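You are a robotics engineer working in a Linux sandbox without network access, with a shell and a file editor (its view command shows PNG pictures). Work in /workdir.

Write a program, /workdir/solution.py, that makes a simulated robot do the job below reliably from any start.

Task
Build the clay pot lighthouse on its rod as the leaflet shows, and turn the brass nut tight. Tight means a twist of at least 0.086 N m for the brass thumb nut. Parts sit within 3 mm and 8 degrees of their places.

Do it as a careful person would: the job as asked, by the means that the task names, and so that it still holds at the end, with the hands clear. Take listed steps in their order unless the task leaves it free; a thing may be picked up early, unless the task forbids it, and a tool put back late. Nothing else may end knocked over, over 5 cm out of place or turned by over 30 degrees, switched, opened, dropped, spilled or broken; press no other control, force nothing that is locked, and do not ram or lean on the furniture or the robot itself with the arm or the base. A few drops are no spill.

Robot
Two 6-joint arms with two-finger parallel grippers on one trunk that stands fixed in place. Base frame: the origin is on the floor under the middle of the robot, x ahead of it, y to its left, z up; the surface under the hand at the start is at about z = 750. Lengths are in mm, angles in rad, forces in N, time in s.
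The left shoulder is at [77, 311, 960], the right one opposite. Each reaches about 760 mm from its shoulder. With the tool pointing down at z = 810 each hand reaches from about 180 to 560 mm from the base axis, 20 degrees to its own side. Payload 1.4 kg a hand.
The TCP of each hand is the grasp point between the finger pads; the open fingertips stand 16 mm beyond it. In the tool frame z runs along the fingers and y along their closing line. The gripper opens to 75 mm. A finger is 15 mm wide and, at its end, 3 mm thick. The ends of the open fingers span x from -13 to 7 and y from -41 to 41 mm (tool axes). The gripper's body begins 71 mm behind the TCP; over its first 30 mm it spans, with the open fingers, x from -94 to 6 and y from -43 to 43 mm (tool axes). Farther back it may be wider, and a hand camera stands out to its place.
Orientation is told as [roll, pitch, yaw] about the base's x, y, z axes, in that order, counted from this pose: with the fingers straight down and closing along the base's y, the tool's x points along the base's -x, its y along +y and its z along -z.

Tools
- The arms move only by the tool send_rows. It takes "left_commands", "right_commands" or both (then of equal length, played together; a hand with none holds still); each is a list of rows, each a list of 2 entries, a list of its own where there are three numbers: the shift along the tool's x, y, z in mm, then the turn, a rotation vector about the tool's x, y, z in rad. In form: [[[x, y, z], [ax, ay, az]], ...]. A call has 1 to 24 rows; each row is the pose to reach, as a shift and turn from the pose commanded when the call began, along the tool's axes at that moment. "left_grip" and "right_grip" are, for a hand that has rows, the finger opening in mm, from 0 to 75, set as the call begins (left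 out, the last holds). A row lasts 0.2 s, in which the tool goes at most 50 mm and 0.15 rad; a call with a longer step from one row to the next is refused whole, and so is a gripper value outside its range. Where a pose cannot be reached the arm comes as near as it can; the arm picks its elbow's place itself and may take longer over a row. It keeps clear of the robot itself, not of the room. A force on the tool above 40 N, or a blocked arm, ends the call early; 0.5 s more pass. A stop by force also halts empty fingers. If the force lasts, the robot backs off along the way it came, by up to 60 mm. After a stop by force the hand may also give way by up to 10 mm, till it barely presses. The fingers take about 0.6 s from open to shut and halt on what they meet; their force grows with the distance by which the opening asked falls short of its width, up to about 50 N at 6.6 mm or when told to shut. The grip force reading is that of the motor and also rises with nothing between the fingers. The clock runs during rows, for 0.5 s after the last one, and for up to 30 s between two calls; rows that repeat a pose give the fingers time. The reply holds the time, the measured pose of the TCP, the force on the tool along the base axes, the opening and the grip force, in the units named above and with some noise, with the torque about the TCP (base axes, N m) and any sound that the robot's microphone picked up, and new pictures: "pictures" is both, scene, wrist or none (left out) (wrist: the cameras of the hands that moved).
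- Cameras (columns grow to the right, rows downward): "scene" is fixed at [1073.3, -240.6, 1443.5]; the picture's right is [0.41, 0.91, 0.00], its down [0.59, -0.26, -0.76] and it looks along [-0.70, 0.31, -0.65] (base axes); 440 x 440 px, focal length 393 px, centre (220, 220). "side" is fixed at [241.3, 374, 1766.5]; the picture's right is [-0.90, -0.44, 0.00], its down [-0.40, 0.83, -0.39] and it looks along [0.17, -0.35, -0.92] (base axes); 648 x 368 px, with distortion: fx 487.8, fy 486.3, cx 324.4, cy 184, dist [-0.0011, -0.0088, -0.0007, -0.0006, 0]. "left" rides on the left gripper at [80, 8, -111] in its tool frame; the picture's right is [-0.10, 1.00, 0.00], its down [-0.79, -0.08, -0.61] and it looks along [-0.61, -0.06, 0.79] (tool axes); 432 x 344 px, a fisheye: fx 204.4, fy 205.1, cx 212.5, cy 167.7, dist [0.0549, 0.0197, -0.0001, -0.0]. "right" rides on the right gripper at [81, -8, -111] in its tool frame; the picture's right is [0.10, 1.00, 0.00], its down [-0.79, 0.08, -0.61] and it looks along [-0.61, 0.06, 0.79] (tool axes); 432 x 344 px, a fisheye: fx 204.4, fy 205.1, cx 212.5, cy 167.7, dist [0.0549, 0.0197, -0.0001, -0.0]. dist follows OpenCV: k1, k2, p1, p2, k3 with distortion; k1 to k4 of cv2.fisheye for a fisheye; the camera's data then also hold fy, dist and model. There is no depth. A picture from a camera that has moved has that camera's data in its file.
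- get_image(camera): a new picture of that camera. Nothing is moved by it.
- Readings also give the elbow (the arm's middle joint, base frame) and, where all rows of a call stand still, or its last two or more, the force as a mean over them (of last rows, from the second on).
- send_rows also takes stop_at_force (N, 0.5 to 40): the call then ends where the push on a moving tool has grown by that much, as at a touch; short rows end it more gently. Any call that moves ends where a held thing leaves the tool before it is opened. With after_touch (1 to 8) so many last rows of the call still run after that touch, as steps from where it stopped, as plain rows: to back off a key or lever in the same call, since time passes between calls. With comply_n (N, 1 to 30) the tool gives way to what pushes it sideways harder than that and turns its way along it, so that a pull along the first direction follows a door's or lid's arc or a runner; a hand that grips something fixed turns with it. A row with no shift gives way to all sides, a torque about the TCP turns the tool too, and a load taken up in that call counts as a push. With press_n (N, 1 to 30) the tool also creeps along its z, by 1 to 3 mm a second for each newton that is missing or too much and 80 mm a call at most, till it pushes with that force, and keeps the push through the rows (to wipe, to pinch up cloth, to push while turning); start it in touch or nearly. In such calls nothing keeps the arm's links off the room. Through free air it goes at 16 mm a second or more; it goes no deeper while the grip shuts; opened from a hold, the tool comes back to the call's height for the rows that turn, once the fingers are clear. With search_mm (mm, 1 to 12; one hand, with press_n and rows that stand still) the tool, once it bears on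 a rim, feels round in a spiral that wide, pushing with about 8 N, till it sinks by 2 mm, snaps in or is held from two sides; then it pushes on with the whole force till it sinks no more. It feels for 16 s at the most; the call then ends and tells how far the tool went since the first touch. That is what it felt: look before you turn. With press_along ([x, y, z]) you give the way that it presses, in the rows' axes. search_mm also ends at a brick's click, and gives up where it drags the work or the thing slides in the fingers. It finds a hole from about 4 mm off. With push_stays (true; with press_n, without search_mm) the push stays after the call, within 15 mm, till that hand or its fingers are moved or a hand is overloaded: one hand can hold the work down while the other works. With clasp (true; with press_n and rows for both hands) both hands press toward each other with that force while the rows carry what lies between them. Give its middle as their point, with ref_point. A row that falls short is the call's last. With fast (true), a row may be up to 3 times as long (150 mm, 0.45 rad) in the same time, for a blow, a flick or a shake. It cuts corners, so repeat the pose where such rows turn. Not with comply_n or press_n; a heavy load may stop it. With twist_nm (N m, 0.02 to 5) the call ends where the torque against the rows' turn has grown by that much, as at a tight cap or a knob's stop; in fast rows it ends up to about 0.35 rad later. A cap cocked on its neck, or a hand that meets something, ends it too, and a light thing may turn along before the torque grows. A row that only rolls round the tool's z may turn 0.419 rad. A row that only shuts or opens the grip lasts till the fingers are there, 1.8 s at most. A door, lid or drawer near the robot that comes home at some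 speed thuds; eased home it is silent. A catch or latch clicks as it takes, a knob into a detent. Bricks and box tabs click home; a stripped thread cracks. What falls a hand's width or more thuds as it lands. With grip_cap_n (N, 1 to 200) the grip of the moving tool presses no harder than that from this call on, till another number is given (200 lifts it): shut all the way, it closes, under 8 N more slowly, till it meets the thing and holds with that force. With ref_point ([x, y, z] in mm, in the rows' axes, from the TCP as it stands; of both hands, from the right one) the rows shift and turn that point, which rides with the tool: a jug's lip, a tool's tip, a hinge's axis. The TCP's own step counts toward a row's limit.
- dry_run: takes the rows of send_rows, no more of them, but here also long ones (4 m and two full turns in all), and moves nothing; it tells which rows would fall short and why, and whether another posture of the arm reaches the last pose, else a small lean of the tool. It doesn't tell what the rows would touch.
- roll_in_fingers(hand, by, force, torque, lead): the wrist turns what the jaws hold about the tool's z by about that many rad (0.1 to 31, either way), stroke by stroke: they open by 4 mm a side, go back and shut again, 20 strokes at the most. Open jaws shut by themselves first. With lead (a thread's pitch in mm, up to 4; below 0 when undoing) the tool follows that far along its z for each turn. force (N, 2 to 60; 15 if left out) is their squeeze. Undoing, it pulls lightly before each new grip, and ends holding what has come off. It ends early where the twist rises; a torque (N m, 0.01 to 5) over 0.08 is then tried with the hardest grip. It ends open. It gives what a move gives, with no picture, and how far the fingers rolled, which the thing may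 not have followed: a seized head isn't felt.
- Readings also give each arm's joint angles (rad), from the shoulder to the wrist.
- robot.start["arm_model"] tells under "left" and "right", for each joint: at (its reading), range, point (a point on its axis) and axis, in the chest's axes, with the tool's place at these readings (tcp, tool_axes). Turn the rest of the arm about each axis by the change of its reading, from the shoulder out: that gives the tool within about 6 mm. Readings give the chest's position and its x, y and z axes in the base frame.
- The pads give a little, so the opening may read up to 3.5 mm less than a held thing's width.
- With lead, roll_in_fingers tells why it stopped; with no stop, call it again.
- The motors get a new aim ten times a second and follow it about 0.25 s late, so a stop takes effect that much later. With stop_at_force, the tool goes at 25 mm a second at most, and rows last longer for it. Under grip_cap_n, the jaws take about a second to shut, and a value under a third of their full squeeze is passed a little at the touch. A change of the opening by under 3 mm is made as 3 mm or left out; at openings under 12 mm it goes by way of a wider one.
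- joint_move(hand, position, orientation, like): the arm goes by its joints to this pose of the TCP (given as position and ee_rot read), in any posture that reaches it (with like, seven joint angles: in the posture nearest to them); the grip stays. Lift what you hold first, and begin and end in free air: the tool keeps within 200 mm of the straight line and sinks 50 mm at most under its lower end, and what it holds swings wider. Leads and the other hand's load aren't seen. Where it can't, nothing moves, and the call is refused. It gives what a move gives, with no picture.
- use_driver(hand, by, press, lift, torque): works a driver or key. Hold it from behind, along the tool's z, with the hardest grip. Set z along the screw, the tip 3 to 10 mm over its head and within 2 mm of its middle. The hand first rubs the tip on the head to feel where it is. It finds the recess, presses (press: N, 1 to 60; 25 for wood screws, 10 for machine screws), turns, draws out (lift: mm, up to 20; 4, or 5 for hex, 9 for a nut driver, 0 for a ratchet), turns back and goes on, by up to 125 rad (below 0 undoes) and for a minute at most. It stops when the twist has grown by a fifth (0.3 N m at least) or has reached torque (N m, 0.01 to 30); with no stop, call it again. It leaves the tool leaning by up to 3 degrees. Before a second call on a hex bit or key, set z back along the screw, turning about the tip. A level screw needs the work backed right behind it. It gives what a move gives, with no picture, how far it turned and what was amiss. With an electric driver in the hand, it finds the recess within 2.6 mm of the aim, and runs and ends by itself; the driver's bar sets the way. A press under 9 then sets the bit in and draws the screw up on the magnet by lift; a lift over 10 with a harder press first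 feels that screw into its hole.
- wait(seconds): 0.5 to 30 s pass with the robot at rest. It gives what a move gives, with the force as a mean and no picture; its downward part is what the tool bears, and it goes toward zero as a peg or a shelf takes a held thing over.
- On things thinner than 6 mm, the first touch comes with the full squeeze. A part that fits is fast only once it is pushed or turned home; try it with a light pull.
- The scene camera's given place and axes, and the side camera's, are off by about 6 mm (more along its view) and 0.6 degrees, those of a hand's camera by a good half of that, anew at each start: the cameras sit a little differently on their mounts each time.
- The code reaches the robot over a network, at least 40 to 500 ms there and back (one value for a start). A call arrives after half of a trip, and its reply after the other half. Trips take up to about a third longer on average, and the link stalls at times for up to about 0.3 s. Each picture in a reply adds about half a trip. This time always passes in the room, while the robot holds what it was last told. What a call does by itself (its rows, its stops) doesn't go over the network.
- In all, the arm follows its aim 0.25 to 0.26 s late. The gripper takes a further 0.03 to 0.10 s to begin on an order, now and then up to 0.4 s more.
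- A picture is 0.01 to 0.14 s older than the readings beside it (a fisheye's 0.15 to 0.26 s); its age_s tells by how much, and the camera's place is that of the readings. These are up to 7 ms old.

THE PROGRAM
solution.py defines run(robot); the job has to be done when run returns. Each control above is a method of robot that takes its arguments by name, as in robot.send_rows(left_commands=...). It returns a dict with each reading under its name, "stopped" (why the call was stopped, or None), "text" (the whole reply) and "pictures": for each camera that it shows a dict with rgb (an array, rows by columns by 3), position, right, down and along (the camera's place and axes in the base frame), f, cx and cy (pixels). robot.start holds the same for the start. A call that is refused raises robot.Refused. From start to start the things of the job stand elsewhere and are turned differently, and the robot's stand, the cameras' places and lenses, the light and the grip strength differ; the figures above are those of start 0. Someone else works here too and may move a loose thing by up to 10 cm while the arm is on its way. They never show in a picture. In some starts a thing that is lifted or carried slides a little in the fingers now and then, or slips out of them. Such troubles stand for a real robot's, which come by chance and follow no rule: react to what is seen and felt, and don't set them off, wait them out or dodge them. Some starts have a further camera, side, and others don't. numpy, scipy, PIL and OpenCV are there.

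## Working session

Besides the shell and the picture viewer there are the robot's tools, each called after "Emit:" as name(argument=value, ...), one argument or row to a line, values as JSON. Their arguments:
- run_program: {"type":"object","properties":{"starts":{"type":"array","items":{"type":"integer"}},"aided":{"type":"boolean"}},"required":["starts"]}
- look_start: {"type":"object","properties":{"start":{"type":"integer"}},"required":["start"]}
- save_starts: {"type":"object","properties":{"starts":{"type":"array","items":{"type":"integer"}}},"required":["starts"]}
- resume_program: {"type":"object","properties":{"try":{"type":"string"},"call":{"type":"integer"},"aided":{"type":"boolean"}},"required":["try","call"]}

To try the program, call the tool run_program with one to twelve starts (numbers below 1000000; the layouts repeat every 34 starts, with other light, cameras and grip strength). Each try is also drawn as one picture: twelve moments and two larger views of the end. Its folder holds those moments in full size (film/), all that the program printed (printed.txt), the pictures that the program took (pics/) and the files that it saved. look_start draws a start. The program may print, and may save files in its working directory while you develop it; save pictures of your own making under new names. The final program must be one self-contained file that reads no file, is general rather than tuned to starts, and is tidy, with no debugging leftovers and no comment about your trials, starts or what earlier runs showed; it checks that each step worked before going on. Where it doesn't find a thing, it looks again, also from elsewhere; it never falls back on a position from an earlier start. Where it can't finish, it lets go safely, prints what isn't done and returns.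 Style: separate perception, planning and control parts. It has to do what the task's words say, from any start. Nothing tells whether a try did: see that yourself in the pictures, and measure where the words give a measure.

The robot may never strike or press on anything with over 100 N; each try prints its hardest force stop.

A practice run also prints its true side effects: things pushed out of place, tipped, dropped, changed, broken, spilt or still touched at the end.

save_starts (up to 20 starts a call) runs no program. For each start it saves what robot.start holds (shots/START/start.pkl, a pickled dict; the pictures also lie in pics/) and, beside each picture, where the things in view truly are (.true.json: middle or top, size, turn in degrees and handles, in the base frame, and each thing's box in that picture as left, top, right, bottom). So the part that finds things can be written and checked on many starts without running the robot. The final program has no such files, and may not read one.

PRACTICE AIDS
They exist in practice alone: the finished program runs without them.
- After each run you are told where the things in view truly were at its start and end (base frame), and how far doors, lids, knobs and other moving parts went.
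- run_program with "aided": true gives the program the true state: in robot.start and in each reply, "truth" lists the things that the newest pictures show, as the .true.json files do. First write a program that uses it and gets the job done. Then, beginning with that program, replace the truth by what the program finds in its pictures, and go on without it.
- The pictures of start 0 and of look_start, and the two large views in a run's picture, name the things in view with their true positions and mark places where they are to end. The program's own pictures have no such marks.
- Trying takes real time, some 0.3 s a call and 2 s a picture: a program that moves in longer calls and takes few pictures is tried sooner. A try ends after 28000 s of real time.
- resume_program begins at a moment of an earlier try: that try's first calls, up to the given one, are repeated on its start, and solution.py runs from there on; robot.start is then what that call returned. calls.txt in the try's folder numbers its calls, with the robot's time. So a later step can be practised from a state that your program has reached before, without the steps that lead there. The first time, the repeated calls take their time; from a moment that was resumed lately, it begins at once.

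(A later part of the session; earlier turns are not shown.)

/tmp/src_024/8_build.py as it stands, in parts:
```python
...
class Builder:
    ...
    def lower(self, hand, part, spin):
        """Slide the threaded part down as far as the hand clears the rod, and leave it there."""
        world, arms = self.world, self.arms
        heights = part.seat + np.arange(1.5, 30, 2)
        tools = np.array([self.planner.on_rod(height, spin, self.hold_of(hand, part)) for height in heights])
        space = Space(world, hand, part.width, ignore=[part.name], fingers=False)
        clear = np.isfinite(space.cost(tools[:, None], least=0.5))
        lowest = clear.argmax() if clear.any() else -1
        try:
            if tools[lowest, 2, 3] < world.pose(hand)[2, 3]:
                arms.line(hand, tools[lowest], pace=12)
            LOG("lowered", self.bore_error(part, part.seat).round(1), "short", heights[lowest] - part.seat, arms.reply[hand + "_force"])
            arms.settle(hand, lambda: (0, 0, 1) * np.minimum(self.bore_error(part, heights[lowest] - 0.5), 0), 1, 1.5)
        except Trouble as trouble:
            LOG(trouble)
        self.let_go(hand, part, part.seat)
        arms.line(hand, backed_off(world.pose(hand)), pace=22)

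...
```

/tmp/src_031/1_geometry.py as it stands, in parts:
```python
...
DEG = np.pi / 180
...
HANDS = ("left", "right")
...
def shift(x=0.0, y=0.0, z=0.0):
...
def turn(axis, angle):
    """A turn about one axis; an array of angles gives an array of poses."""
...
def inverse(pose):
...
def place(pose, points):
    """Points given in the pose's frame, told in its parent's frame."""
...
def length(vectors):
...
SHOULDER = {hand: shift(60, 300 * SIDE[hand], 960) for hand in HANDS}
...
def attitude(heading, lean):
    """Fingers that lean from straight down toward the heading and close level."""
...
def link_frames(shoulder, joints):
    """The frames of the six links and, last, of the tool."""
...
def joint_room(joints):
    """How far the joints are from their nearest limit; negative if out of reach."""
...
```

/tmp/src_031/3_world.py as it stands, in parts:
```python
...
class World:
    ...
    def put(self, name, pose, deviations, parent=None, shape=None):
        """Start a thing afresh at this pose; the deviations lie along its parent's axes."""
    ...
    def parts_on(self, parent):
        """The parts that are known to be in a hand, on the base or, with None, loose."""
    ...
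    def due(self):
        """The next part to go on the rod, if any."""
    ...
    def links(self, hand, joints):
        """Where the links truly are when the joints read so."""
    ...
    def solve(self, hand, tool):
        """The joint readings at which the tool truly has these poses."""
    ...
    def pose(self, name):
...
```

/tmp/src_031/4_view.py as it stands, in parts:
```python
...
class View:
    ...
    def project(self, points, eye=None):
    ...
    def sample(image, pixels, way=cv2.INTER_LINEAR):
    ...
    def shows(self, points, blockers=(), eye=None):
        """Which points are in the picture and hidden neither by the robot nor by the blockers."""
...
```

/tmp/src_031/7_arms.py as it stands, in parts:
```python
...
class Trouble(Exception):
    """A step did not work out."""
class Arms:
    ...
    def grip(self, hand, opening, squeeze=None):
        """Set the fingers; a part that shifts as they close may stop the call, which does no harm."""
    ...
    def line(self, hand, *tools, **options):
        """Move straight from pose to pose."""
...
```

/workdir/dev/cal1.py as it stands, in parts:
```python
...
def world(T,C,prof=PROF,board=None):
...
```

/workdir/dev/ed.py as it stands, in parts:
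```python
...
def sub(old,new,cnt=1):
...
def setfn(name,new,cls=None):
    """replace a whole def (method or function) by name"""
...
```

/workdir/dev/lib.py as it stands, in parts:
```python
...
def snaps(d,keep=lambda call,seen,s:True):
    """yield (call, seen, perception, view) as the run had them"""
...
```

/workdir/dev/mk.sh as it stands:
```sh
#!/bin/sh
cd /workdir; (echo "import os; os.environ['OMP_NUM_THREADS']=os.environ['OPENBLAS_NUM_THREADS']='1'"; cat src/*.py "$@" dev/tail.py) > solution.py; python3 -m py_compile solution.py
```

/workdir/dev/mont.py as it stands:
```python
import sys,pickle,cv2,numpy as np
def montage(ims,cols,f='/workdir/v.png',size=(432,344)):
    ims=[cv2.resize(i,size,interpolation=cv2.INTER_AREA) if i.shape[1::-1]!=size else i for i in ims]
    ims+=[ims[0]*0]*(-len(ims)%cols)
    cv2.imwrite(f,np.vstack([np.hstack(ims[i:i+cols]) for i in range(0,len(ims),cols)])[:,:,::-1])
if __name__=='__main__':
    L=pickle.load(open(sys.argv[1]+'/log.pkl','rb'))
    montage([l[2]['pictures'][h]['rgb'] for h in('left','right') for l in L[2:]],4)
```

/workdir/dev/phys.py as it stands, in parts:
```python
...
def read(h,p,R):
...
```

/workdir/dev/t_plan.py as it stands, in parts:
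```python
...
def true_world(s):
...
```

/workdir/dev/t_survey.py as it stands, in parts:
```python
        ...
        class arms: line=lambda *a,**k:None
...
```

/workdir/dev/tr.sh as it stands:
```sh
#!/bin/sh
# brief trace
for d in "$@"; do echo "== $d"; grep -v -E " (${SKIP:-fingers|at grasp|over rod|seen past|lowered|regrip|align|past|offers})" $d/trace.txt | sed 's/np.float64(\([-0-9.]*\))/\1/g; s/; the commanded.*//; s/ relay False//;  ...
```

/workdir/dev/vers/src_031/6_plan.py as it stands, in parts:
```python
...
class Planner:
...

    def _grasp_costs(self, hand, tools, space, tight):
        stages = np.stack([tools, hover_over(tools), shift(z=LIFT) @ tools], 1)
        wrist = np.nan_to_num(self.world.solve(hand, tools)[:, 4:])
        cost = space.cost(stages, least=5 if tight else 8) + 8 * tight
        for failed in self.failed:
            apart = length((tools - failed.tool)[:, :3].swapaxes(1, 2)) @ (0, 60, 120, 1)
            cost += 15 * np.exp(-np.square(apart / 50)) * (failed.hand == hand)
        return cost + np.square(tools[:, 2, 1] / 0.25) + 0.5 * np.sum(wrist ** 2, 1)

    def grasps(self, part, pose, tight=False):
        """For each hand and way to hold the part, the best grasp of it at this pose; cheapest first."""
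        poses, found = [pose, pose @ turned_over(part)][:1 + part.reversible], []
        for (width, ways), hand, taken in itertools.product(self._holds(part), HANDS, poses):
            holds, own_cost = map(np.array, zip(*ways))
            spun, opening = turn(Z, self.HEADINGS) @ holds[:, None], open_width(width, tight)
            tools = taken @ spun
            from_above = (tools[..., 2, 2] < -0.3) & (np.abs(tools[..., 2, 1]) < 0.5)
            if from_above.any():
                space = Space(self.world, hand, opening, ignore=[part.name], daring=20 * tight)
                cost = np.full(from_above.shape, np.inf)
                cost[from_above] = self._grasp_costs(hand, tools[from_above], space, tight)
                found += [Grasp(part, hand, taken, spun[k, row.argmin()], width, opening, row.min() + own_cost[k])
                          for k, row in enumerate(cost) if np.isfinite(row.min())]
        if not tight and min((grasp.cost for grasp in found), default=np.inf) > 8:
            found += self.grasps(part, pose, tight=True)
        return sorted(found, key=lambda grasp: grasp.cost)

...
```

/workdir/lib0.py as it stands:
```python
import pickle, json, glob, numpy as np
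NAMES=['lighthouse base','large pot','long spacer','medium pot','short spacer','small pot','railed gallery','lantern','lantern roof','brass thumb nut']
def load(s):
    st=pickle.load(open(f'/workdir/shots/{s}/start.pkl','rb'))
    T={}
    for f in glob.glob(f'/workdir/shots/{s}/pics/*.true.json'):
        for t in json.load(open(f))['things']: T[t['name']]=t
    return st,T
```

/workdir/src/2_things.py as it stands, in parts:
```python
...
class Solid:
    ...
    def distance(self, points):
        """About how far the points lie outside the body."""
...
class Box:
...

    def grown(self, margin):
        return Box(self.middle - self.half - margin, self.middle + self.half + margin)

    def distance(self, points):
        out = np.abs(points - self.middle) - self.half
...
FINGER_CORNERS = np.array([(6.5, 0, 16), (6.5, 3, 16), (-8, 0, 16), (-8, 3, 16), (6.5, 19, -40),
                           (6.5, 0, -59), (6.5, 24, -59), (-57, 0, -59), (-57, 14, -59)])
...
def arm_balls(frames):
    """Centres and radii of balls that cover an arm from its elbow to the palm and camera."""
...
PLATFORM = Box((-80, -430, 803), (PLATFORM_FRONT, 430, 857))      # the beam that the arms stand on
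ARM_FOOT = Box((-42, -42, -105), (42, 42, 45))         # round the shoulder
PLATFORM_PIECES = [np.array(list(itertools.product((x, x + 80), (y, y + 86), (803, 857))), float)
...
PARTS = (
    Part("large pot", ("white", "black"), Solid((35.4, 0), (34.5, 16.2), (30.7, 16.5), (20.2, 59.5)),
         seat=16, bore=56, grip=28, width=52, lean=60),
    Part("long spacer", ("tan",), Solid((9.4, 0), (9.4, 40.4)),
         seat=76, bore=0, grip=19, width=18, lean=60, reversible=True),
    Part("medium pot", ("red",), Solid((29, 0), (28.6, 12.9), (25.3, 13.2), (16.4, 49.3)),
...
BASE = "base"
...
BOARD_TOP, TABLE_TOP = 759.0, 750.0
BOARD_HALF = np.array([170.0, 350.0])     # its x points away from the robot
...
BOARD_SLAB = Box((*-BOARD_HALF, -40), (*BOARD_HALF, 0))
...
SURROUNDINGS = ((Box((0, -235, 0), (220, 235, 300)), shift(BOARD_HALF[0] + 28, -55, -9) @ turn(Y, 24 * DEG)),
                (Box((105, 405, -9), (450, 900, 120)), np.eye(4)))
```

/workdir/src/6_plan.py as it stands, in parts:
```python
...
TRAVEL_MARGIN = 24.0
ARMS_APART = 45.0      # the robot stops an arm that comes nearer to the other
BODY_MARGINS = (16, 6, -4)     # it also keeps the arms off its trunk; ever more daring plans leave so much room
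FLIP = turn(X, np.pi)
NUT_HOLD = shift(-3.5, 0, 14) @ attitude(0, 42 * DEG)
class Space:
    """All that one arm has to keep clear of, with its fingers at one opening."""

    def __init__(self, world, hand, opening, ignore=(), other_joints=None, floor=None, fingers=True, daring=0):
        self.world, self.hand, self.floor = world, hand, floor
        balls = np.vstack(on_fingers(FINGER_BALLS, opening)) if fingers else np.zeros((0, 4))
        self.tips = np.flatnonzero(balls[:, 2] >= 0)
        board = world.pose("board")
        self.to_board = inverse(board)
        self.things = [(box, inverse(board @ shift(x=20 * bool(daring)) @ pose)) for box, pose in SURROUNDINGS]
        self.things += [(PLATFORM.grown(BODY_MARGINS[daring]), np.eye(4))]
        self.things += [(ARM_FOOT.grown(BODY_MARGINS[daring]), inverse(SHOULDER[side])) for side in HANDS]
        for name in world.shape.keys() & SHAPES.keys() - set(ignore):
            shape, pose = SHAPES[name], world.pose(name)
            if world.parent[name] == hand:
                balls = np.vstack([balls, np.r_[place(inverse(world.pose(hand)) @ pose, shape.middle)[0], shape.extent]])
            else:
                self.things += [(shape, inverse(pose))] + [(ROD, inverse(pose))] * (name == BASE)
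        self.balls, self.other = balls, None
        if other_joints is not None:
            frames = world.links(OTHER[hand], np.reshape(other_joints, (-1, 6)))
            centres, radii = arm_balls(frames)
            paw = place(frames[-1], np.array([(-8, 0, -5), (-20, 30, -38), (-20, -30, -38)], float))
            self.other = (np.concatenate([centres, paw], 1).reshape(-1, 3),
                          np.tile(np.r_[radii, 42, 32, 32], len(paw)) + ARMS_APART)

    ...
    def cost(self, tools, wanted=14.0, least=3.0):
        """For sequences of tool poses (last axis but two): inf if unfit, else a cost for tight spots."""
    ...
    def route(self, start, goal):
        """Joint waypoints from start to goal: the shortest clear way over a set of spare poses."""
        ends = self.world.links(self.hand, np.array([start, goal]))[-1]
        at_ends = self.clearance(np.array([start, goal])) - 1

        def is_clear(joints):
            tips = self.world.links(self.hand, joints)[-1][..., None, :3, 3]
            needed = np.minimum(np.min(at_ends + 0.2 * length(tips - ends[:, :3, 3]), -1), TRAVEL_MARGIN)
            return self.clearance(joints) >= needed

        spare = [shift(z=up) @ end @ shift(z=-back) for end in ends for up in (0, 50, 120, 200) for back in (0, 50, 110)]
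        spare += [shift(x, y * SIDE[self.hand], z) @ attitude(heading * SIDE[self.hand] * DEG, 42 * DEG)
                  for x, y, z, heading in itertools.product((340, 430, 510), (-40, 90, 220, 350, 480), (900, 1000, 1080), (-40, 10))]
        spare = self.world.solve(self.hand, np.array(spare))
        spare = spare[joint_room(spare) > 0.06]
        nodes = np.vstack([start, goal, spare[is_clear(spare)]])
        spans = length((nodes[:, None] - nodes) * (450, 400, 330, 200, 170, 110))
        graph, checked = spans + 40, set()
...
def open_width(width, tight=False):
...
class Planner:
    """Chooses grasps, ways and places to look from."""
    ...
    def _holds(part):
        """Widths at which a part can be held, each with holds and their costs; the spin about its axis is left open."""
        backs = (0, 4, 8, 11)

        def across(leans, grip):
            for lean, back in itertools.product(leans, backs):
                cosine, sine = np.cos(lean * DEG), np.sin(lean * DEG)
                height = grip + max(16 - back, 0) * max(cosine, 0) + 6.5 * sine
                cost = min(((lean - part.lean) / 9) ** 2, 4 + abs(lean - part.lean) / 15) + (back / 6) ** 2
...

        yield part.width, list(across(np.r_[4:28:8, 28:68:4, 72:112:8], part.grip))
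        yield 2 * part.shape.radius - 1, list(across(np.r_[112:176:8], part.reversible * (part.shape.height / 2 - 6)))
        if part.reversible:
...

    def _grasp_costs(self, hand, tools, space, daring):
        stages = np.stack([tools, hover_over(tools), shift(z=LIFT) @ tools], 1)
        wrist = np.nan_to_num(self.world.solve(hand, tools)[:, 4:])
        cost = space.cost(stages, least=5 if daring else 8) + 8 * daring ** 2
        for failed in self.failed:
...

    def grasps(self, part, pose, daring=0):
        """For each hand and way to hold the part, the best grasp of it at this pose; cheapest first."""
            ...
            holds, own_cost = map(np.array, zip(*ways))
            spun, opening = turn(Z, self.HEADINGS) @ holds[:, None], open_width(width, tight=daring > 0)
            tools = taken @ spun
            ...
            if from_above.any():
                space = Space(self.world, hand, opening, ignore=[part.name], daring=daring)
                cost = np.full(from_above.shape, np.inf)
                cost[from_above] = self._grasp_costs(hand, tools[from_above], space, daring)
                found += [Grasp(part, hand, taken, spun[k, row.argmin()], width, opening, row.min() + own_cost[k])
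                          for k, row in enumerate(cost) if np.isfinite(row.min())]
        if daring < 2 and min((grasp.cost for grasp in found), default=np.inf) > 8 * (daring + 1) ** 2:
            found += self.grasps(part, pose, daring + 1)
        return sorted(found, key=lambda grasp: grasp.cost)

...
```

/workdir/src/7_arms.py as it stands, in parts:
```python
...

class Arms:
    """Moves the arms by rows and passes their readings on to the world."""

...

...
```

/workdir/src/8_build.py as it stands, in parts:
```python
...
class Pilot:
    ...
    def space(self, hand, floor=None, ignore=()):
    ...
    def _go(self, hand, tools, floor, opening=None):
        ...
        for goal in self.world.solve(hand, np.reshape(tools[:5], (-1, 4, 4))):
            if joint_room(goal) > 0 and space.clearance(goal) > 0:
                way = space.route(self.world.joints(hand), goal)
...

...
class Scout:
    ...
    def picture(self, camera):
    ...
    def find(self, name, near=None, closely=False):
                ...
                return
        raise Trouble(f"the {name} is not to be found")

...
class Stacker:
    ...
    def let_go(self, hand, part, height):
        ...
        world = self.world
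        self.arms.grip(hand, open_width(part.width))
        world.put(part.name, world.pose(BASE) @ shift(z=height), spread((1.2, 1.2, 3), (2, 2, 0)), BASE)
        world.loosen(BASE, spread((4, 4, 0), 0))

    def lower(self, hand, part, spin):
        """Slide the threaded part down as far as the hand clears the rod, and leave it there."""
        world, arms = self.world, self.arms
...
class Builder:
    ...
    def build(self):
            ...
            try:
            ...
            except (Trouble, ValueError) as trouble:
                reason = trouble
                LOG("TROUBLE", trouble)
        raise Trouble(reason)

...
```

```bash
cd /workdir && cat > /tmp/g.py <<'E'
exec(open('/workdir/dev/lib.py').read())
import re
D=[d for d in pickle.load(open('/workdir/runs/030_start10/dry.pkl','rb')) if d[0]=='body']
rows=[]
for _,J,_,g,t in D:
    F=link_frames(SHOULDER['left'],J); T=F[-1]; bad='every' not in t
    c,r=arm_balls(F); env=place(T,np.array([(-20,15,-25),(-20,-15,-25.)]))
    sh=re.findall(r'row 2[^;]*; short by ([\d.]+)',t)
    def gaps(f): return [(f(env)-35).min(),(f(c[-2:])-17).min(),(f(c[12:-2])-r[12:-2]).min()]
    foot=lambda P:np.min([ARM_FOOT.distance(place(inverse(SHOULDER[h]),P)) for h in HANDS],0)
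    upper=place(F[1],np.array([(0,0,z) for z in range(0,265,20)],float)); up=lambda P:length(P[:,None]-upper).min(1)-40
    rows.append((bad,*gaps(PLATFORM.distance),*gaps(foot),*gaps(up),float(sh[0]) if sh else 0))
R=np.array(rows,float)
for r in R[R[:,0]>0]: print(r[1:].round())
ok=R[R[:,0]==0]; print('ok'); print(np.sort(ok[:,1:],0)[:6].round())
E
python3 /tmp/g.py
```

```text
[ 10.   3.  23.  91. -25. -10. 116.  31.  15.  27.]
[ 65.  80. 101.  24.  20. -10.  16.  12.  -6.  21.]
[ 49.  54.  75.  69. -37. -23.  62. -20. -21.  41.]
[ 31.  18.  38. 116.  -1.   7. 130.  28.  24.   4.]
[ 15.  79.  57.  73. -23.  -3.  86. -23.  -2.  27.]
[ 17.  91.  73.  76. -22.  -2.  86. -26.  -2.  40.]
[12.  3. 25. 59.  3.  2. 74. 38.  5. 56.]
[ 34. 145. 101.  36. 119.  17.  26. 128.   9.  13.]
[ 59.  37.  59.  80. -37. -29.  68.  -8. -34.  65.]
[ 44.  16.  38.  23. -23. -32.  39.  16. -33.  56.]
[ 47. 108. 109.  30.  24.  17.  29.  35.  14.   6.]
[ 37. 136. 105.  32.  49.  26.  21.  59.  14.  13.]
[  6.  22.  23.  65. -45. -32.  92.   8.  -6.  63.]
[ 43.  64.  84.  91. -17.   1.  93. -19.  -9.  53.]
[ 72. 123. 131.  30.  59.  26.  26.  68.  27.   4.]
ok
[[ 5.  0. 12. 31. -5.  3. 25.  6. -1.  0.]
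 [ 8.  1. 14. 37.  1.  8. 36. 10.  9.  0.]
 [ 8.  1. 14. 42.  5. 17. 39. 14. 14.  0.]
 [ 8.  1. 16. 48.  6. 19. 42. 16. 16.  0.]
 [ 9.  2. 16. 49.  7. 20. 45. 20. 19.  0.]
 [ 9.  2. 16. 50.  9. 22. 50. 22. 19.  0.]]
```

```bash
cd /workdir && SKIP="fingers|at grasp|over rod|seen past|lowered|regrip|align|past|offers|width|confirm|twist" sh dev/tr.sh runs/032_start3 runs/032_start1 runs/032_start13 | cut -c1-150; for s in 3 1 13; do grep -E " (twist|regrip)" runs/032_start$s/trace.txt | cut -c1-120 | sed 's/\[\[.*\]\] //' | tail -14; done
```

```text
== runs/032_start3
29/44 learn left [4.34, 4.36, 4.34, 4.37, 4.38]
29/44 learn right [4.33, 4.33, 4.39, 4.37, 4.38]
29/44 grasp large pot left lean 60 cost 0.3 open 75 at [593. 247. 801.] z [ 0.7 -0.5 -0.5]
63/101 seat [-0.6 -0.1 -0.5] [-0.1 -0.5] base [530.1 108.9]
63/101 grasp long spacer left lean 56 cost 1.0 open 46 at [464. 195. 793.] z [ 0.8 -0. -0.6]
100/153 seat [ 0.2 0.3 -0.1] [-0.9 -0.8] base [529.4 110.1]
100/153 grasp medium pot left lean 56 cost 0.9 open 71 at [ 574. -187. 795.] z [ 0.6 -0.6 -0.6]
148/216 seat [-0.8 -0.2 0.1] [-0.3 0.5] base [529.8 109.3]
148/216 grasp short spacer right lean 52 cost 1.2 open 46 at [ 485. -266. 783.] z [ 0.8 0.1 -0.6]
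176/256 seat [-0.8 0.1 0.1] [0.8 1.2] base [529.5 107.9]
176/256 grasp small pot left lean 48 cost 0.9 open 74 at [332. 268. 777.] z [ 0.4 -0.6 -0.7]
210/302 seat [-0.1 -0.2 0.3] [-0. -0.2] base [529. 110.1]
210/302 grasp railed gallery left lean 36 cost 0.0 open 75 at [ 362. -171. 780.] z [ 0.3 -0.5 -0.8]
246/352 seat [-0.3 0.2 1.5] [-0.1 0.1] base [529.8 109.8]
246/352 grasp lantern left lean 40 cost 0.0 open 52 at [462. 283. 787.] z [ 0.6 0. -0.8]
274/387 seat [ 0.1 -0.8 -0.7] [0.3 0.2] base [529.6 109.8]
274/387 grasp lantern roof left lean 48 cost 1.8 open 68 at [609. -91. 777.] z [ 0.6 -0.5 -0.7]
311/439 seat [0.3 0.1 0.6] [-0.3 0.4] base [529.6 109.9]
311/439 grasp brass thumb nut left lean 40 cost 1.1 open 50 at [378. 17. 780.] z [ 0.5 -0.5 -0.8]
341/482 nut down [-1.9 0.9 -2.9] first turn 75.0
346/489 seat [-0.2 -0.8 7.1] [-0.9 -1.6] base [529.1 109.7]
346/489 sweep left [ 37. -82.]
465/775 free [[0.04, 0.02, 0.02, -0.02], [0.04, 0.09, 0.05, 0.01]]
502/840 real 1712 cpu 35
== runs/032_start1
28/35 learn left [3.98, 4.0, 4.0, 4.0, 4.01]
28/35 learn right [3.63, 3.66, 3.62, 3.63, 3.41]
28/35 grasp large pot left lean 60 cost 0.0 open 75 at [475. 301. 801.] z [ 0.9 -0. -0.5]
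62/96 seat [-0.4 -1.3 0.7] [-0.1 0.6] base [389.9 27.5]
62/96 grasp long spacer right lean 56 cost 1.3 open 46 at [278. 153. 793.] z [ 0.3 0.8 -0.6]
93/138 seat [0.4 0.1 0. ] [0.8 0.7] base [390.3 26.1]
93/138 grasp medium pot right lean 60 cost 0.6 open 71 at [ 452. -330. 795.] z [ 0.7 0.5 -0.5]
126/175 seat [-0.2 0. 0.5] [-0.2 -0.3] base [390.8 25.8]
126/175 grasp short spacer left lean 44 cost 13.4 open 35 at [ 207. -293. 784.] z [-0.4 -0.6 -0.7]
128/182 TROUBLE there is no clear way for the left arm
128/182 grasp short spacer left lean 44 cost 26.4 open 35 at [ 205. -295. 784.] z [-0.3 -0.6 -0.7]
129/185 TROUBLE there is no clear way for the left arm
129/185 grasp short spacer left lean 52 cost 33.7 open 35 at [ 209. -291. 783.] z [-0.6 -0.6 -0.6]
161/226 seat [ 0.1 -0.2 -0.2] [-0. -0.4] base [391.2 27.3]
161/226 grasp small pot right lean 48 cost 0.2 open 74 at [345. 182. 777.] z [ 0.4 0.6 -0.7]
198/272 seat [-1.3 0.1 0. ] [ 0.8 -0.3] base [391.2 26. ]
198/272 grasp railed gallery left lean 36 cost 0.1 open 75 at [268. -26. 780.] z [ 0.2 -0.6 -0.8]
225/308 seat [0.1 0.2 2. ] [-0.2 -0.1] base [391.4 27.2]
225/308 grasp lantern left lean 40 cost 0.0 open 52 at [ 276. -155. 787.] z [ 0.2 -0.6 -0.8]
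256/352 seat [-1.3 0. 0.2] [ 1.2 -0.8] base [393.8 27.7]
256/352 grasp lantern roof right lean 36 cost 0.0 open 68 at [ 365. -296. 779.] z [ 0.6 0. -0.8]
285/389 seat [-0.2 -0.4 0.7] [-1. -0.7] base [394.2 26.5]
285/389 grasp brass thumb nut left lean 36 cost 0.1 open 50 at [266. -93. 780.] z [ 0.2 -0.6 -0.8]
308/420 nut down [-1.5 1.3 -3.1] first turn 75.0
313/426 seat [-1.2 -0.6 8. ] [ 0.2 -0.7] base [393.6 27.3]
313/426 sweep left [ 24. -106.]
438/700 free [[0.06, 0.03, 0.03, 0.0], [0.0, -0.01, 0.04, 0.01]]
473/757 real 1573 cpu 52
== runs/032_start13
29/41 learn left [4.46, 4.45, 4.46, 4.48, 4.47]
29/41 learn right [4.04, 4.04, 4.04, 4.03, 4.02]
29/41 grasp large pot left lean 60 cost 0.0 open 75 at [591. 417. 798.] z [ 0.7 0.1 -0.7]
63/102 seat [-0.5 0.2 0.3] [-0.3 0.1] base [478.4 102.4]
63/102 grasp long spacer left lean 88 cost 16.6 open 35 at [606. 156. 774.] z [ 0.4 -0.1 -0.9]
100/145 seat [ 0.5 0.6 -0.5] [ 0.1 -0.5] base [478. 103.]
100/145 grasp medium pot right lean 60 cost 0.5 open 71 at [451. -99. 795.] z [ 0.3 0.8 -0.5]
136/191 seat [0.2 0.7 0.4] [ 0.1 -0.2] base [478.4 102.4]
136/191 grasp short spacer right lean 52 cost 5.8 open 46 at [ 350. -243. 766.] z [-0. 0.6 -0.8]
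140/200 grasp short spacer right lean 52 cost 6.1 open 46 at [ 350. -243. 768.] z [-0. 0.6 -0.8]
169/236 seat [-0.4 0.4 -0.5] [-0.8 -0. ] base [478.7 102.5]
169/236 grasp small pot left lean 48 cost 0.3 open 74 at [390. 428. 777.] z [ 0.5 0.5 -0.7]
209/287 seat [-0.3 -0.2 0.2] [-0.1 -0.4] base [478.3 104.2]
209/287 grasp railed gallery left lean 32 cost 0.4 open 75 at [574. 52. 780.] z [ 0.5 0.1 -0.8]
245/336 seat [-0.7 0.1 1.7] [-0.2 -0.2] base [478.7 104.2]
245/336 grasp lantern left lean 40 cost 1.5 open 52 at [243. 360. 787.] z [-0. 0.6 -0.8]
282/382 seat [-0.7 -0.9 -0.3] [-1. 1.1] base [478.6 103.9]
282/382 grasp lantern roof left lean 36 cost 0.1 open 68 at [350. 266. 779.] z [ 0.5 -0.2 -0.8]
285/386 grasp lantern roof left lean 36 cost 0.1 open 68 at [350. 266. 779.] z [ 0.5 -0.2 -0.8]
315/418 seat [-0.8 -0. 0.7] [-0.5 0.3] base [479.1 103.6]
315/418 grasp brass thumb nut left lean 36 cost 0.5 open 50 at [435. 294. 779.] z [ 0.6 -0. -0.8]
337/448 nut down [-2.1 1.2 -2.6] first turn 75.0
342/454 seat [-0.5 -0.6 7.1] [-0.3 -0.7] base [476.1 104.3]
342/454 sweep left [ 39. -91.]
459/727 free [[0.02, 0.01, 0.02, 0.01], [0.05, 0.06, 0.06, 0.06]]
500/791 real 1667 cpu 44
468/779 regrip [ 0.9 -4.  -3.1] nut [  0.1  -0.8 207.3] base [524.8 110.6]
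473/788 twist [0.01 0.05] 14.0
474/789 twist [0.03 0.06] 13.0
475/791 twist [0.04 0.08] 12.0
476/793 twist [0.11 0.1 ] 14.0
480/799 regrip [ 0.7 -2.  -0.5] nut [ -0.   -0.9 207.2] base [524.6 110. ]
484/806 twist [-0.03  0.12] 14.0
485/808 twist [-0.02  0.05] 13.3
486/810 twist [0.02 0.13] 11.3
487/812 twist [0.14 0.06] 12.0
491/818 regrip [ 0.6 -0.2 -2.8] nut [  0.1  -1.  207.2] base [524.5 110.2]
496/827 twist [0.14 0.22] 14.1
497/829 twist [0.27 0.33] 12.9
498/831 twist [0.35 0.4 ] 12.9
427/676 regrip [-0.7  2.5  0.9] nut [ -0.8  -1.1 207.7] base [390.1  44.4]
441/704 regrip [ 3.6 -0.4 -0.3] nut [ -0.8  -1.1 207.3] base [393.8  43.4]
448/714 twist [-0.01  0.05] 14.6
449/715 twist [0.02 0.06] 13.3
450/717 twist [0.08 0.02] 12.9
451/719 twist [0.02 0.03] 13.0
455/725 regrip [-0.2  0.2  0.6] nut [ -0.8  -1.2 207.2] base [394.   43.1]
458/730 twist [0.06 0.08] 15.0
459/732 twist [-0.01  0.12] 14.0
460/733 twist [0.04 0.03] 12.7
461/735 twist [0.04 0.1 ] 11.1
465/741 regrip [0.1 0.1 1.9] nut [ -0.7  -1.  207.2] base [393.8  42.7]
468/746 twist [0.36 0.39] 14.0
469/748 twist [0.26 0.4 ] 12.2
449/703 regrip [ 3.3  4.9 -1. ] nut [  0.3   0.2 207.1] base [449.6 111.1]
462/731 regrip [ 5.3 -2.7 -0.4] nut [  0.3   0.1 206.7] base [453.7 108.3]
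471/743 twist [0.07 0.22] 15.2
472/745 twist [0.19 0.29] 14.1
473/747 twist [0.16 0.37] 13.4
474/748 twist [0.13 0.22] 13.9
478/754 regrip [6.5 1.9 0.3] nut [  0.4   0.1 206.5] base [457.9 110.2]
485/764 twist [0.04 0.09] 13.4
486/766 twist [0.13 0.11] 13.3
487/767 twist [0.02 0.1 ] 11.8
488/769 twist [0.08 0.05] 12.9
492/775 regrip [ 0.9 -0.3  0.2] nut [  0.4   0.1 206.5] base [457.8 110.4]
495/781 twist [0.28 0.43] 11.7
496/783 twist [0.29 0.39] 13.7
```

```bash
cd /workdir && python3 - <<'E'
import sys,re; sys.path.insert(0,'dev')
from ed import *
sub('''BODY_MARGINS = (16, 6, -4)     # it also keeps the arms off its trunk; ever more daring plans leave so much room
''','''PAW = np.array([(-20, 15, -25), (-20, -15, -25)], float)     # or with these points of the hand
PAW_RADIUS = 33.0                                            # nearer than this to its platform
''')
sub('fingers=True, daring=0):','fingers=True, tight=False):')
sub('''        self.things = [(box, inverse(board @ shift(x=20 * bool(daring)) @ pose)) for box, pose in SURROUNDINGS]
        self.things += [(PLATFORM.grown(BODY_MARGINS[daring]), np.eye(4))]
        self.things += [(ARM_FOOT.grown(BODY_MARGINS[daring]), inverse(SHOULDER[side])) for side in HANDS]
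''','''        self.things = [(box, inverse(board @ shift(x=20 * tight) @ pose)) for box, pose in SURROUNDINGS]
        self.things += [(PLATFORM, np.eye(4))] + [(ARM_FOOT, inverse(SHOULDER[side])) for side in HANDS]
''')
setfn('clearance','''    def gaps(self, joints):
        """The distance to each obstacle (last axis); the fingertips may come 9 mm nearer to the ground."""
        frames = self.world.links(self.hand, joints)
        centres, radii = arm_balls(frames)
        points = np.concatenate([place(frames[-1], self.balls[:, :3]), centres[..., 4:, :]], -2)
        radii = np.r_[self.balls[:, 3], radii[4:]]
        ground = np.minimum(points[..., 2] - (self.floor or TABLE_TOP), BOARD_SLAB.distance(place(self.to_board, points)))
        ground[..., self.tips] += 9
        gaps = [ground] + [shape.distance(place(to_thing, points)) for shape, to_thing in self.things]
        if self.other is not None:
            centres, others = self.other
            squares = np.sum(points ** 2, -1)[..., None] + np.sum(centres ** 2, 1) - 2 * points @ centres.T
            gaps.append(np.min(np.sqrt(np.abs(squares)) - others, -1))
        paw = PLATFORM.distance(place(link_frames(SHOULDER[self.hand], joints)[-1], PAW)) - PAW_RADIUS
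        return np.stack([np.min(gap - radii, -1) for gap in gaps] + [paw.min(-1)], -1)

    def clearance(self, joints):
        return self.gaps(joints).min(-1)
''')
sub('''        at_ends = self.clearance(np.array([start, goal])) - 1

        def is_clear(joints):
            tips = self.world.links(self.hand, joints)[-1][..., None, :3, 3]
            needed = np.minimum(np.min(at_ends + 0.2 * length(tips - ends[:, :3, 3]), -1), TRAVEL_MARGIN)
            return self.clearance(joints) >= needed
''','''        at_ends = self.gaps(np.array([start, goal])) - 1

        def is_clear(joints):
            """Near an end, the way may pass about as close to a thing as that end does."""
            from_ends = length(self.world.links(self.hand, joints)[-1][..., None, :3, 3] - ends[:, :3, 3])
            needed = np.minimum(np.min(at_ends + 0.2 * from_ends[..., None] - 2 * (from_ends[..., None] > 1), -2), TRAVEL_MARGIN)
            return np.all(self.gaps(joints) >= needed, -1)
''')
sub('''ARM_FOOT = Box((-42, -42, -105), (42, 42, 45))         # round''','''ARM_FOOT = Box((-54, -54, -105), (54, 54, 57))         # round''')
sub('''    def grown(self, margin):
        return Box(self.middle - self.half - margin, self.middle + self.half + margin)

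''','')
sub('''    def _grasp_costs(self, hand, tools, space, daring):''','''    def _grasp_costs(self, hand, tools, space, tight):''')
sub('''least=5 if daring else 8) + 8 * daring ** 2''','''least=4 if tight else 8) + 8 * tight''')
sub('''    def grasps(self, part, pose, daring=0):''','''    def grasps(self, part, pose, tight=False):''')
sub('open_width(width, tight=daring > 0)','open_width(width, tight)')
sub('daring=daring)','tight=tight)')
sub('tools[from_above], space, daring)','tools[from_above], space, tight)')
sub('''        if daring < 2 and min((grasp.cost for grasp in found), default=np.inf) > 8 * (daring + 1) ** 2:
            found += self.grasps(part, pose, daring + 1)
''','''        if not tight and min((grasp.cost for grasp in found), default=np.inf) > 8:
            found += self.grasps(part, pose, tight=True)
''')
sub('''        clear = np.isfinite(space.cost(tools[:, None], least=0.5))
''','''        clear = np.isfinite(space.cost(tools[:, None], least=0.5))
        # The fingers stay over wider parts below, in which they might catch as they open.
        for below in self.world.parts_on(BASE):
            if below.shape.profile[-1, 0] > part.width / 2:
                clear &= place(tools, FINGER_CORNERS)[..., 2].min(-1) > BOARD_TOP + below.seat + below.shape.height + 7
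''')
sub('''        self.arms.grip(hand, open_width(part.width))
        world.put(part.name, world.pose(BASE)''','''        self.arms.grip(hand, open_width(part.width))
        if world.opening[hand] < open_width(part.width) - 5:       # the fingers have caught in something
            self.arms.grip(hand, part.width + 6)
            self.arms.line(hand, shift(z=12) @ world.pose(hand), pace=6)
            self.arms.grip(hand, open_width(part.width))
        world.put(part.name, world.pose(BASE)''')
sub('''class Arms:
''','''class Missing(Trouble):
    """A thing is not to be found from anywhere."""


class Arms:
''')
sub('raise Trouble(f"the {name} is not to be found")','raise Missing(f"the {name} is not to be found")')
sub('''                reason = trouble
''','''                reason = trouble
                tries[self.world.due()] += 6 * isinstance(trouble, Missing)
''')
E
grep -n "space = self.space(hand, floor)" -B3 -A8 src/8_build.py; python3 dev/t_plan.py 24 1 6 8 12 & python3 dev/t_plan.py 21 29 10 14; wait; grep -ho "heard[^'\"]*" runs/032*/calls.txt | sort | uniq -c; python3 - <<'E'
import pickle,glob,re
for d in sorted(glob.glob('/workdir/runs/032*')):
    L=pickle.load(open(d+'/log.pkl','rb')); print(d[-10:],[(k,l) for k,(n,kw,r) in enumerate(L) for l in r.get('text','').split('\n') if 'heard' in l])
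E
```

```text
16-        return Space(self.world, hand, opening, ignore, self.world.joints(OTHER[hand]), floor)
17-
18-    def _go(self, hand, tools, floor, opening=None):
19:        space = self.space(hand, floor)
20-        for goal in self.world.solve(hand, np.reshape(tools[:5], (-1, 4, 4))):
21-            if joint_room(goal) > 0 and space.clearance(goal) > 0:
22-                way = space.route(self.world.joints(hand), goal)
23-                if way is not None:
24-                    self.arms.glide(hand, way[1:], opening=opening)
25-                    return True
26-        return False
27-
21  r60:2 l56:1 r60:0 l44:0 r48:0 l48:3 r40:0 r36:0 r36:0 nut [130, 130] 3s
24  l60:0 l56:1 r60:1 r44:0 NONE(small pot) l36:1 r40:0 r36:0 r36:0 nut [128, 105] 4s
29  l60:0 r56:4 r60:0 l44:0 l48:0 l36:0 l40:0 l36:0 l36:0 nut [130, 60] 4s
1  l60:0 r56:1 r60:1 l52:7 r48:0 l36:0 l40:0 r36:0 l36:0 nut [130, 130] 4s
10  l60:0 l56:1 r60:0 r44:0 r48:0 r36:0 l40:0 r36:0 r36:0 nut [90, 112] 3s
6  l64:1 r56:1 l60:1 r12:12 r48:0 r36:0 r48:1 r36:1 r36:1 nut [0, 130] 3s
8  r60:0 l56:1 l56:1 l44:0 r48:0 r36:0 l44:5 r36:0 r36:0 nut [60, 130] 4s
14  r60:0 r56:1 r60:0 l48:0 l48:0 l36:0 l112:23> l52:5 l44:1 l44:2 nut [130, 0] 4s
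12  l60:1 r56:1 l56:1 r48:5 r44:6 r36:1 l40:0 l36:0 r36:0 nut [130, 130] 3s
032_start1 []
32_start13 []
32_start24 [(344, 'heard: thud'), (345, 'heard: thud, thud')]
032_start3 []
```

```bash
cd /workdir && cat > /tmp/g.py <<'E'
src=open('/workdir/dev/t_plan.py').read().split("if __name__")[0]; exec(src)
per=true_world(24); w=per.world; pl=Planner(w); p=PARTS[4]; pose=w.pose(p.name); print(pose.round(2))
res=[]
for hand in HANDS:
    sp=Space(w,hand,open_width(p.width,True),ignore=[p.name],tight=True)
    for lean in range(20,100,4):
      for back in (0,8,11,14):
        c,s=np.cos(lean*DEG),np.sin(lean*DEG)
        hold=shift(z=p.grip+max(16-back,0)*max(c,0)+6.5*s)@attitude(0,lean*DEG)@shift(z=-back)
        T=pose@turn(Z,pl.HEADINGS)@hold; J=w.solve(hand,T); ok=joint_room(J)>.04
        if ok.any():
            G=sp.gaps(J[ok]); k=G.min(-1).argmax(); res.append((G[k].min(),hand,lean,back,T[ok][k][:3,3].round(),T[ok][k][:3,2].round(1),G[k][[0,3,-1]].round()))
for r in sorted(res,key=lambda r:-r[0])[:14]: print(*r)
E
python3 /tmp/g.py
```

```text
[[  0.94   0.    -0.34 191.81]
 [  0.     1.     0.   183.  ]
 [  0.34  -0.     0.94 758.3 ]
 [  0.     0.     0.     1.  ]]
7.2464001200675625 right 68 14 [199. 180. 776.] [-0.7  0.2 -0.7] [15. 21.  7.]
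5.19148104295482 right 72 14 [199. 180. 775.] [-0.8  0.2 -0.6] [ 5. 24. 10.]
4.717998907051481 right 68 11 [196. 180. 775.] [-0.7  0.2 -0.7] [14. 19.  5.]
4.4466933154372725 right 64 14 [198. 180. 777.] [-0.7  0.2 -0.7] [15. 19.  4.]
4.248884878627223 right 72 11 [197. 180. 774.] [-0.8  0.2 -0.6] [ 4. 21.  7.]
3.755185791114002 right 60 14 [198. 181. 777.] [-0.6  0.1 -0.8] [14. 19.  4.]
3.306288712018045 right 72 8 [194. 181. 773.] [-0.8  0.2 -0.6] [ 3. 19.  5.]
2.189150426301353 right 68 8 [194. 181. 774.] [-0.7  0.2 -0.7] [13. 16.  2.]
1.9938546522079434 right 64 11 [196. 180. 776.] [-0.7  0.2 -0.7] [14. 16.  2.]
1.3351571468436987 right 60 11 [195. 182. 776.] [-0.6  0.1 -0.8] [13. 17.  1.]
0.8594013145275596 right 56 14 [197. 181. 778.] [-0.6  0.1 -0.8] [14. 13.  1.]
-0.4593402608424526 right 64 8 [193. 181. 775.] [-0.7  0.2 -0.7] [13. 14. -0.]
-1.0857229503951942 right 60 8 [193. 182. 776.] [-0.6  0.1 -0.8] [13. 14. -1.]
-1.4608866885320424 right 56 11 [195. 182. 777.] [-0.6  0.1 -0.8] [13. 11. -1.]
```

```bash
cd /workdir && python3 - <<'E'
import sys,re; sys.path.insert(0,'dev')
from ed import *
sub('np.r_[4:28:8, 28:68:4, 72:112:8]','np.r_[4:28:8, 28:76:4, 80:112:8]')
sub('PAW_RADIUS = 33.0','PAW_RADIUS = 31.0')
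E
python3 dev/t_plan.py 24 2 9 11 15 16 17 18 19 20 & python3 dev/t_plan.py 22 23 28 30 31 33 4 5 13; wait
cat > /tmp/g.py <<'E'
exec(open('/workdir/dev/lib.py').read())
best=[]
for call,seen,per,v in snaps('runs/032_start24',lambda c,seen,s:c<420):
    w=per.world
    if not v.hand: continue
    B=w.pose('board'); c=place(B,np.array([(260,-45,130.)]))
    P=B@shift(BOARD_HALF[0]+28+10,-55,-9)@turn(Y,24*DEG)
    u,vv=np.meshgrid(np.linspace(240,-240,1100),np.linspace(330,0,760)); G=place(P,np.dstack([0*u+14,u,vv]))
    s=v.shows(G[::40,::40].reshape(-1,3)).mean(); px=v.project(G[::40,::40]); area=cv2.contourArea(cv2.convexHull(px.reshape(-1,2).astype(np.float32)))
    if s>.75: best.append((s*s*area,call,v.sample(v.picture['rgb'],v.project(G),cv2.INTER_CUBIC)))
best.sort(key=lambda b:-b[0]); print([(round(b[0]),b[1]) for b in best[:5]])
cv2.imwrite('/workdir/v.png',(255*(best[0][2][...,::-1]/255)**.7).astype(np.uint8))
E
python3 /tmp/g.py
```

```text
22  l60:1 r60:0 r60:0 l44:0 l48:0 l36:0 l40:0 l36:0 l80:11 nut [130, 0] 3s
24  l60:0 l56:1 r60:1 r44:0 r68:26 l36:1 r40:0 r36:0 r36:0 nut [128, 105] 4s
23  l60:0 r56:1 l56:1 r44:0 l48:1 l36:0 l68:8 r36:0 r36:0 nut [130, 128] 3s
2  l60:1 l56:1 r56:1 r80:24 r48:0 l36:0 l40:0 r36:0 l36:0 nut [130, 130] 4s
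28  l60:0 r56:1 l56:1 r44:0 l48:0 r36:0 l136:33> l52:6 r36:0 r36:0 nut [98, 130] 3s
9  l60:0 l60:0 r56:1 l44:0 r48:0 r44:1 l52:7 l36:0 l36:1 nut [120, 68] 3s
30  l60:0 l56:1 l56:1 r88:18 l48:1 l48:2 l40:0 l36:0 l36:2 nut [128, 0] 4s
11  r60:0 r56:1 l56:1 r44:0 l48:0 l36:1 l52:4 r36:0 l40:1 nut [128, 112] 4s
15  l60:0 r60:0 l56:1 r44:0 l48:0 l36:0 l40:0 r48:5 r44:1 nut [120, 90] 3s
16  l60:0 l60:0 r60:0 r52:1 l48:0 l36:0 l40:0 l36:0 l4:15> l40:2 nut [105, 0] 5s
17  l60:1 l60:0 l56:1 r44:6> l44:0 l48:0 l36:0 l40:0 l36:0 r80:12 nut [128, 0] 5s
18  r60:0 r60:0 r60:0 r44:0 r48:0 r36:0 l52:18> r40:0 r36:0 r48:2 nut [0, 120] 5s
19  l60:0 l56:1 r56:7> l56:1 r88:25 l48:1 l52:6 l40:0 l36:0 l40:2 nut [120, 0] 5s
20  r60:1 r60:0 r60:0 r44:1 r48:1 r36:0 r40:0 r36:0 r36:0 nut [0, 120] 4s
31  l60:1 l56:2 r56:1 r44:0 r48:0 r36:0 r96:28 l36:0 r36:0 nut [130, 112] 37s
33  r60:0 l60:1 r60:1 r44:0 r48:0 r40:1 l52:4 l36:0 r40:0 nut [112, 90] 3s
4  l60:0 r56:1 r56:1 r44:0 r48:0 r36:0 l48:1 r48:2 r36:0 nut [15, 130] 3s
5  r60:0 l56:2 r60:0 r44:0 r48:0 r36:0 r40:0 r52:5 r36:0 nut [0, 105] 4s
13  l60:0 l80:24 r60:1 r52:6 l48:0 r36:0 l40:1 l36:0 l36:0 nut [130, 105] 3s
[(34346, 89), (33309, 84), (31959, 78), (31130, 385), (29114, 391)]
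```

View /workdir/v.png

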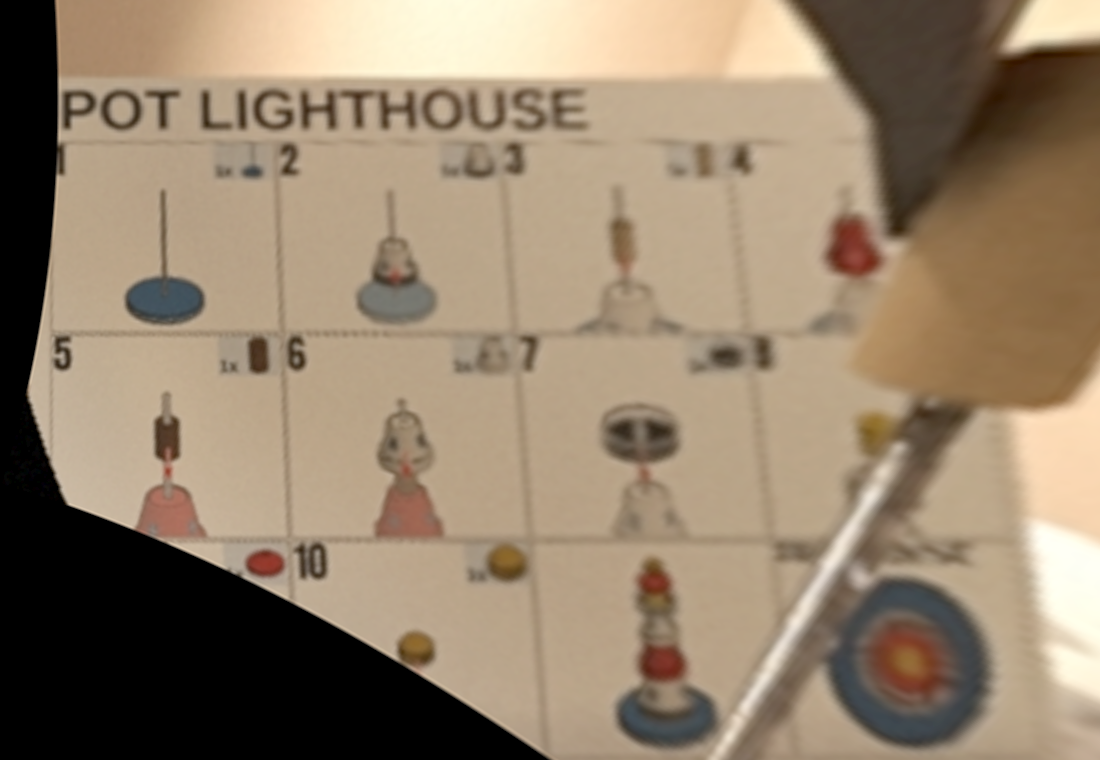

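```bash
cd /workdir && sh dev/mk.sh
```

```text
(no output)
```

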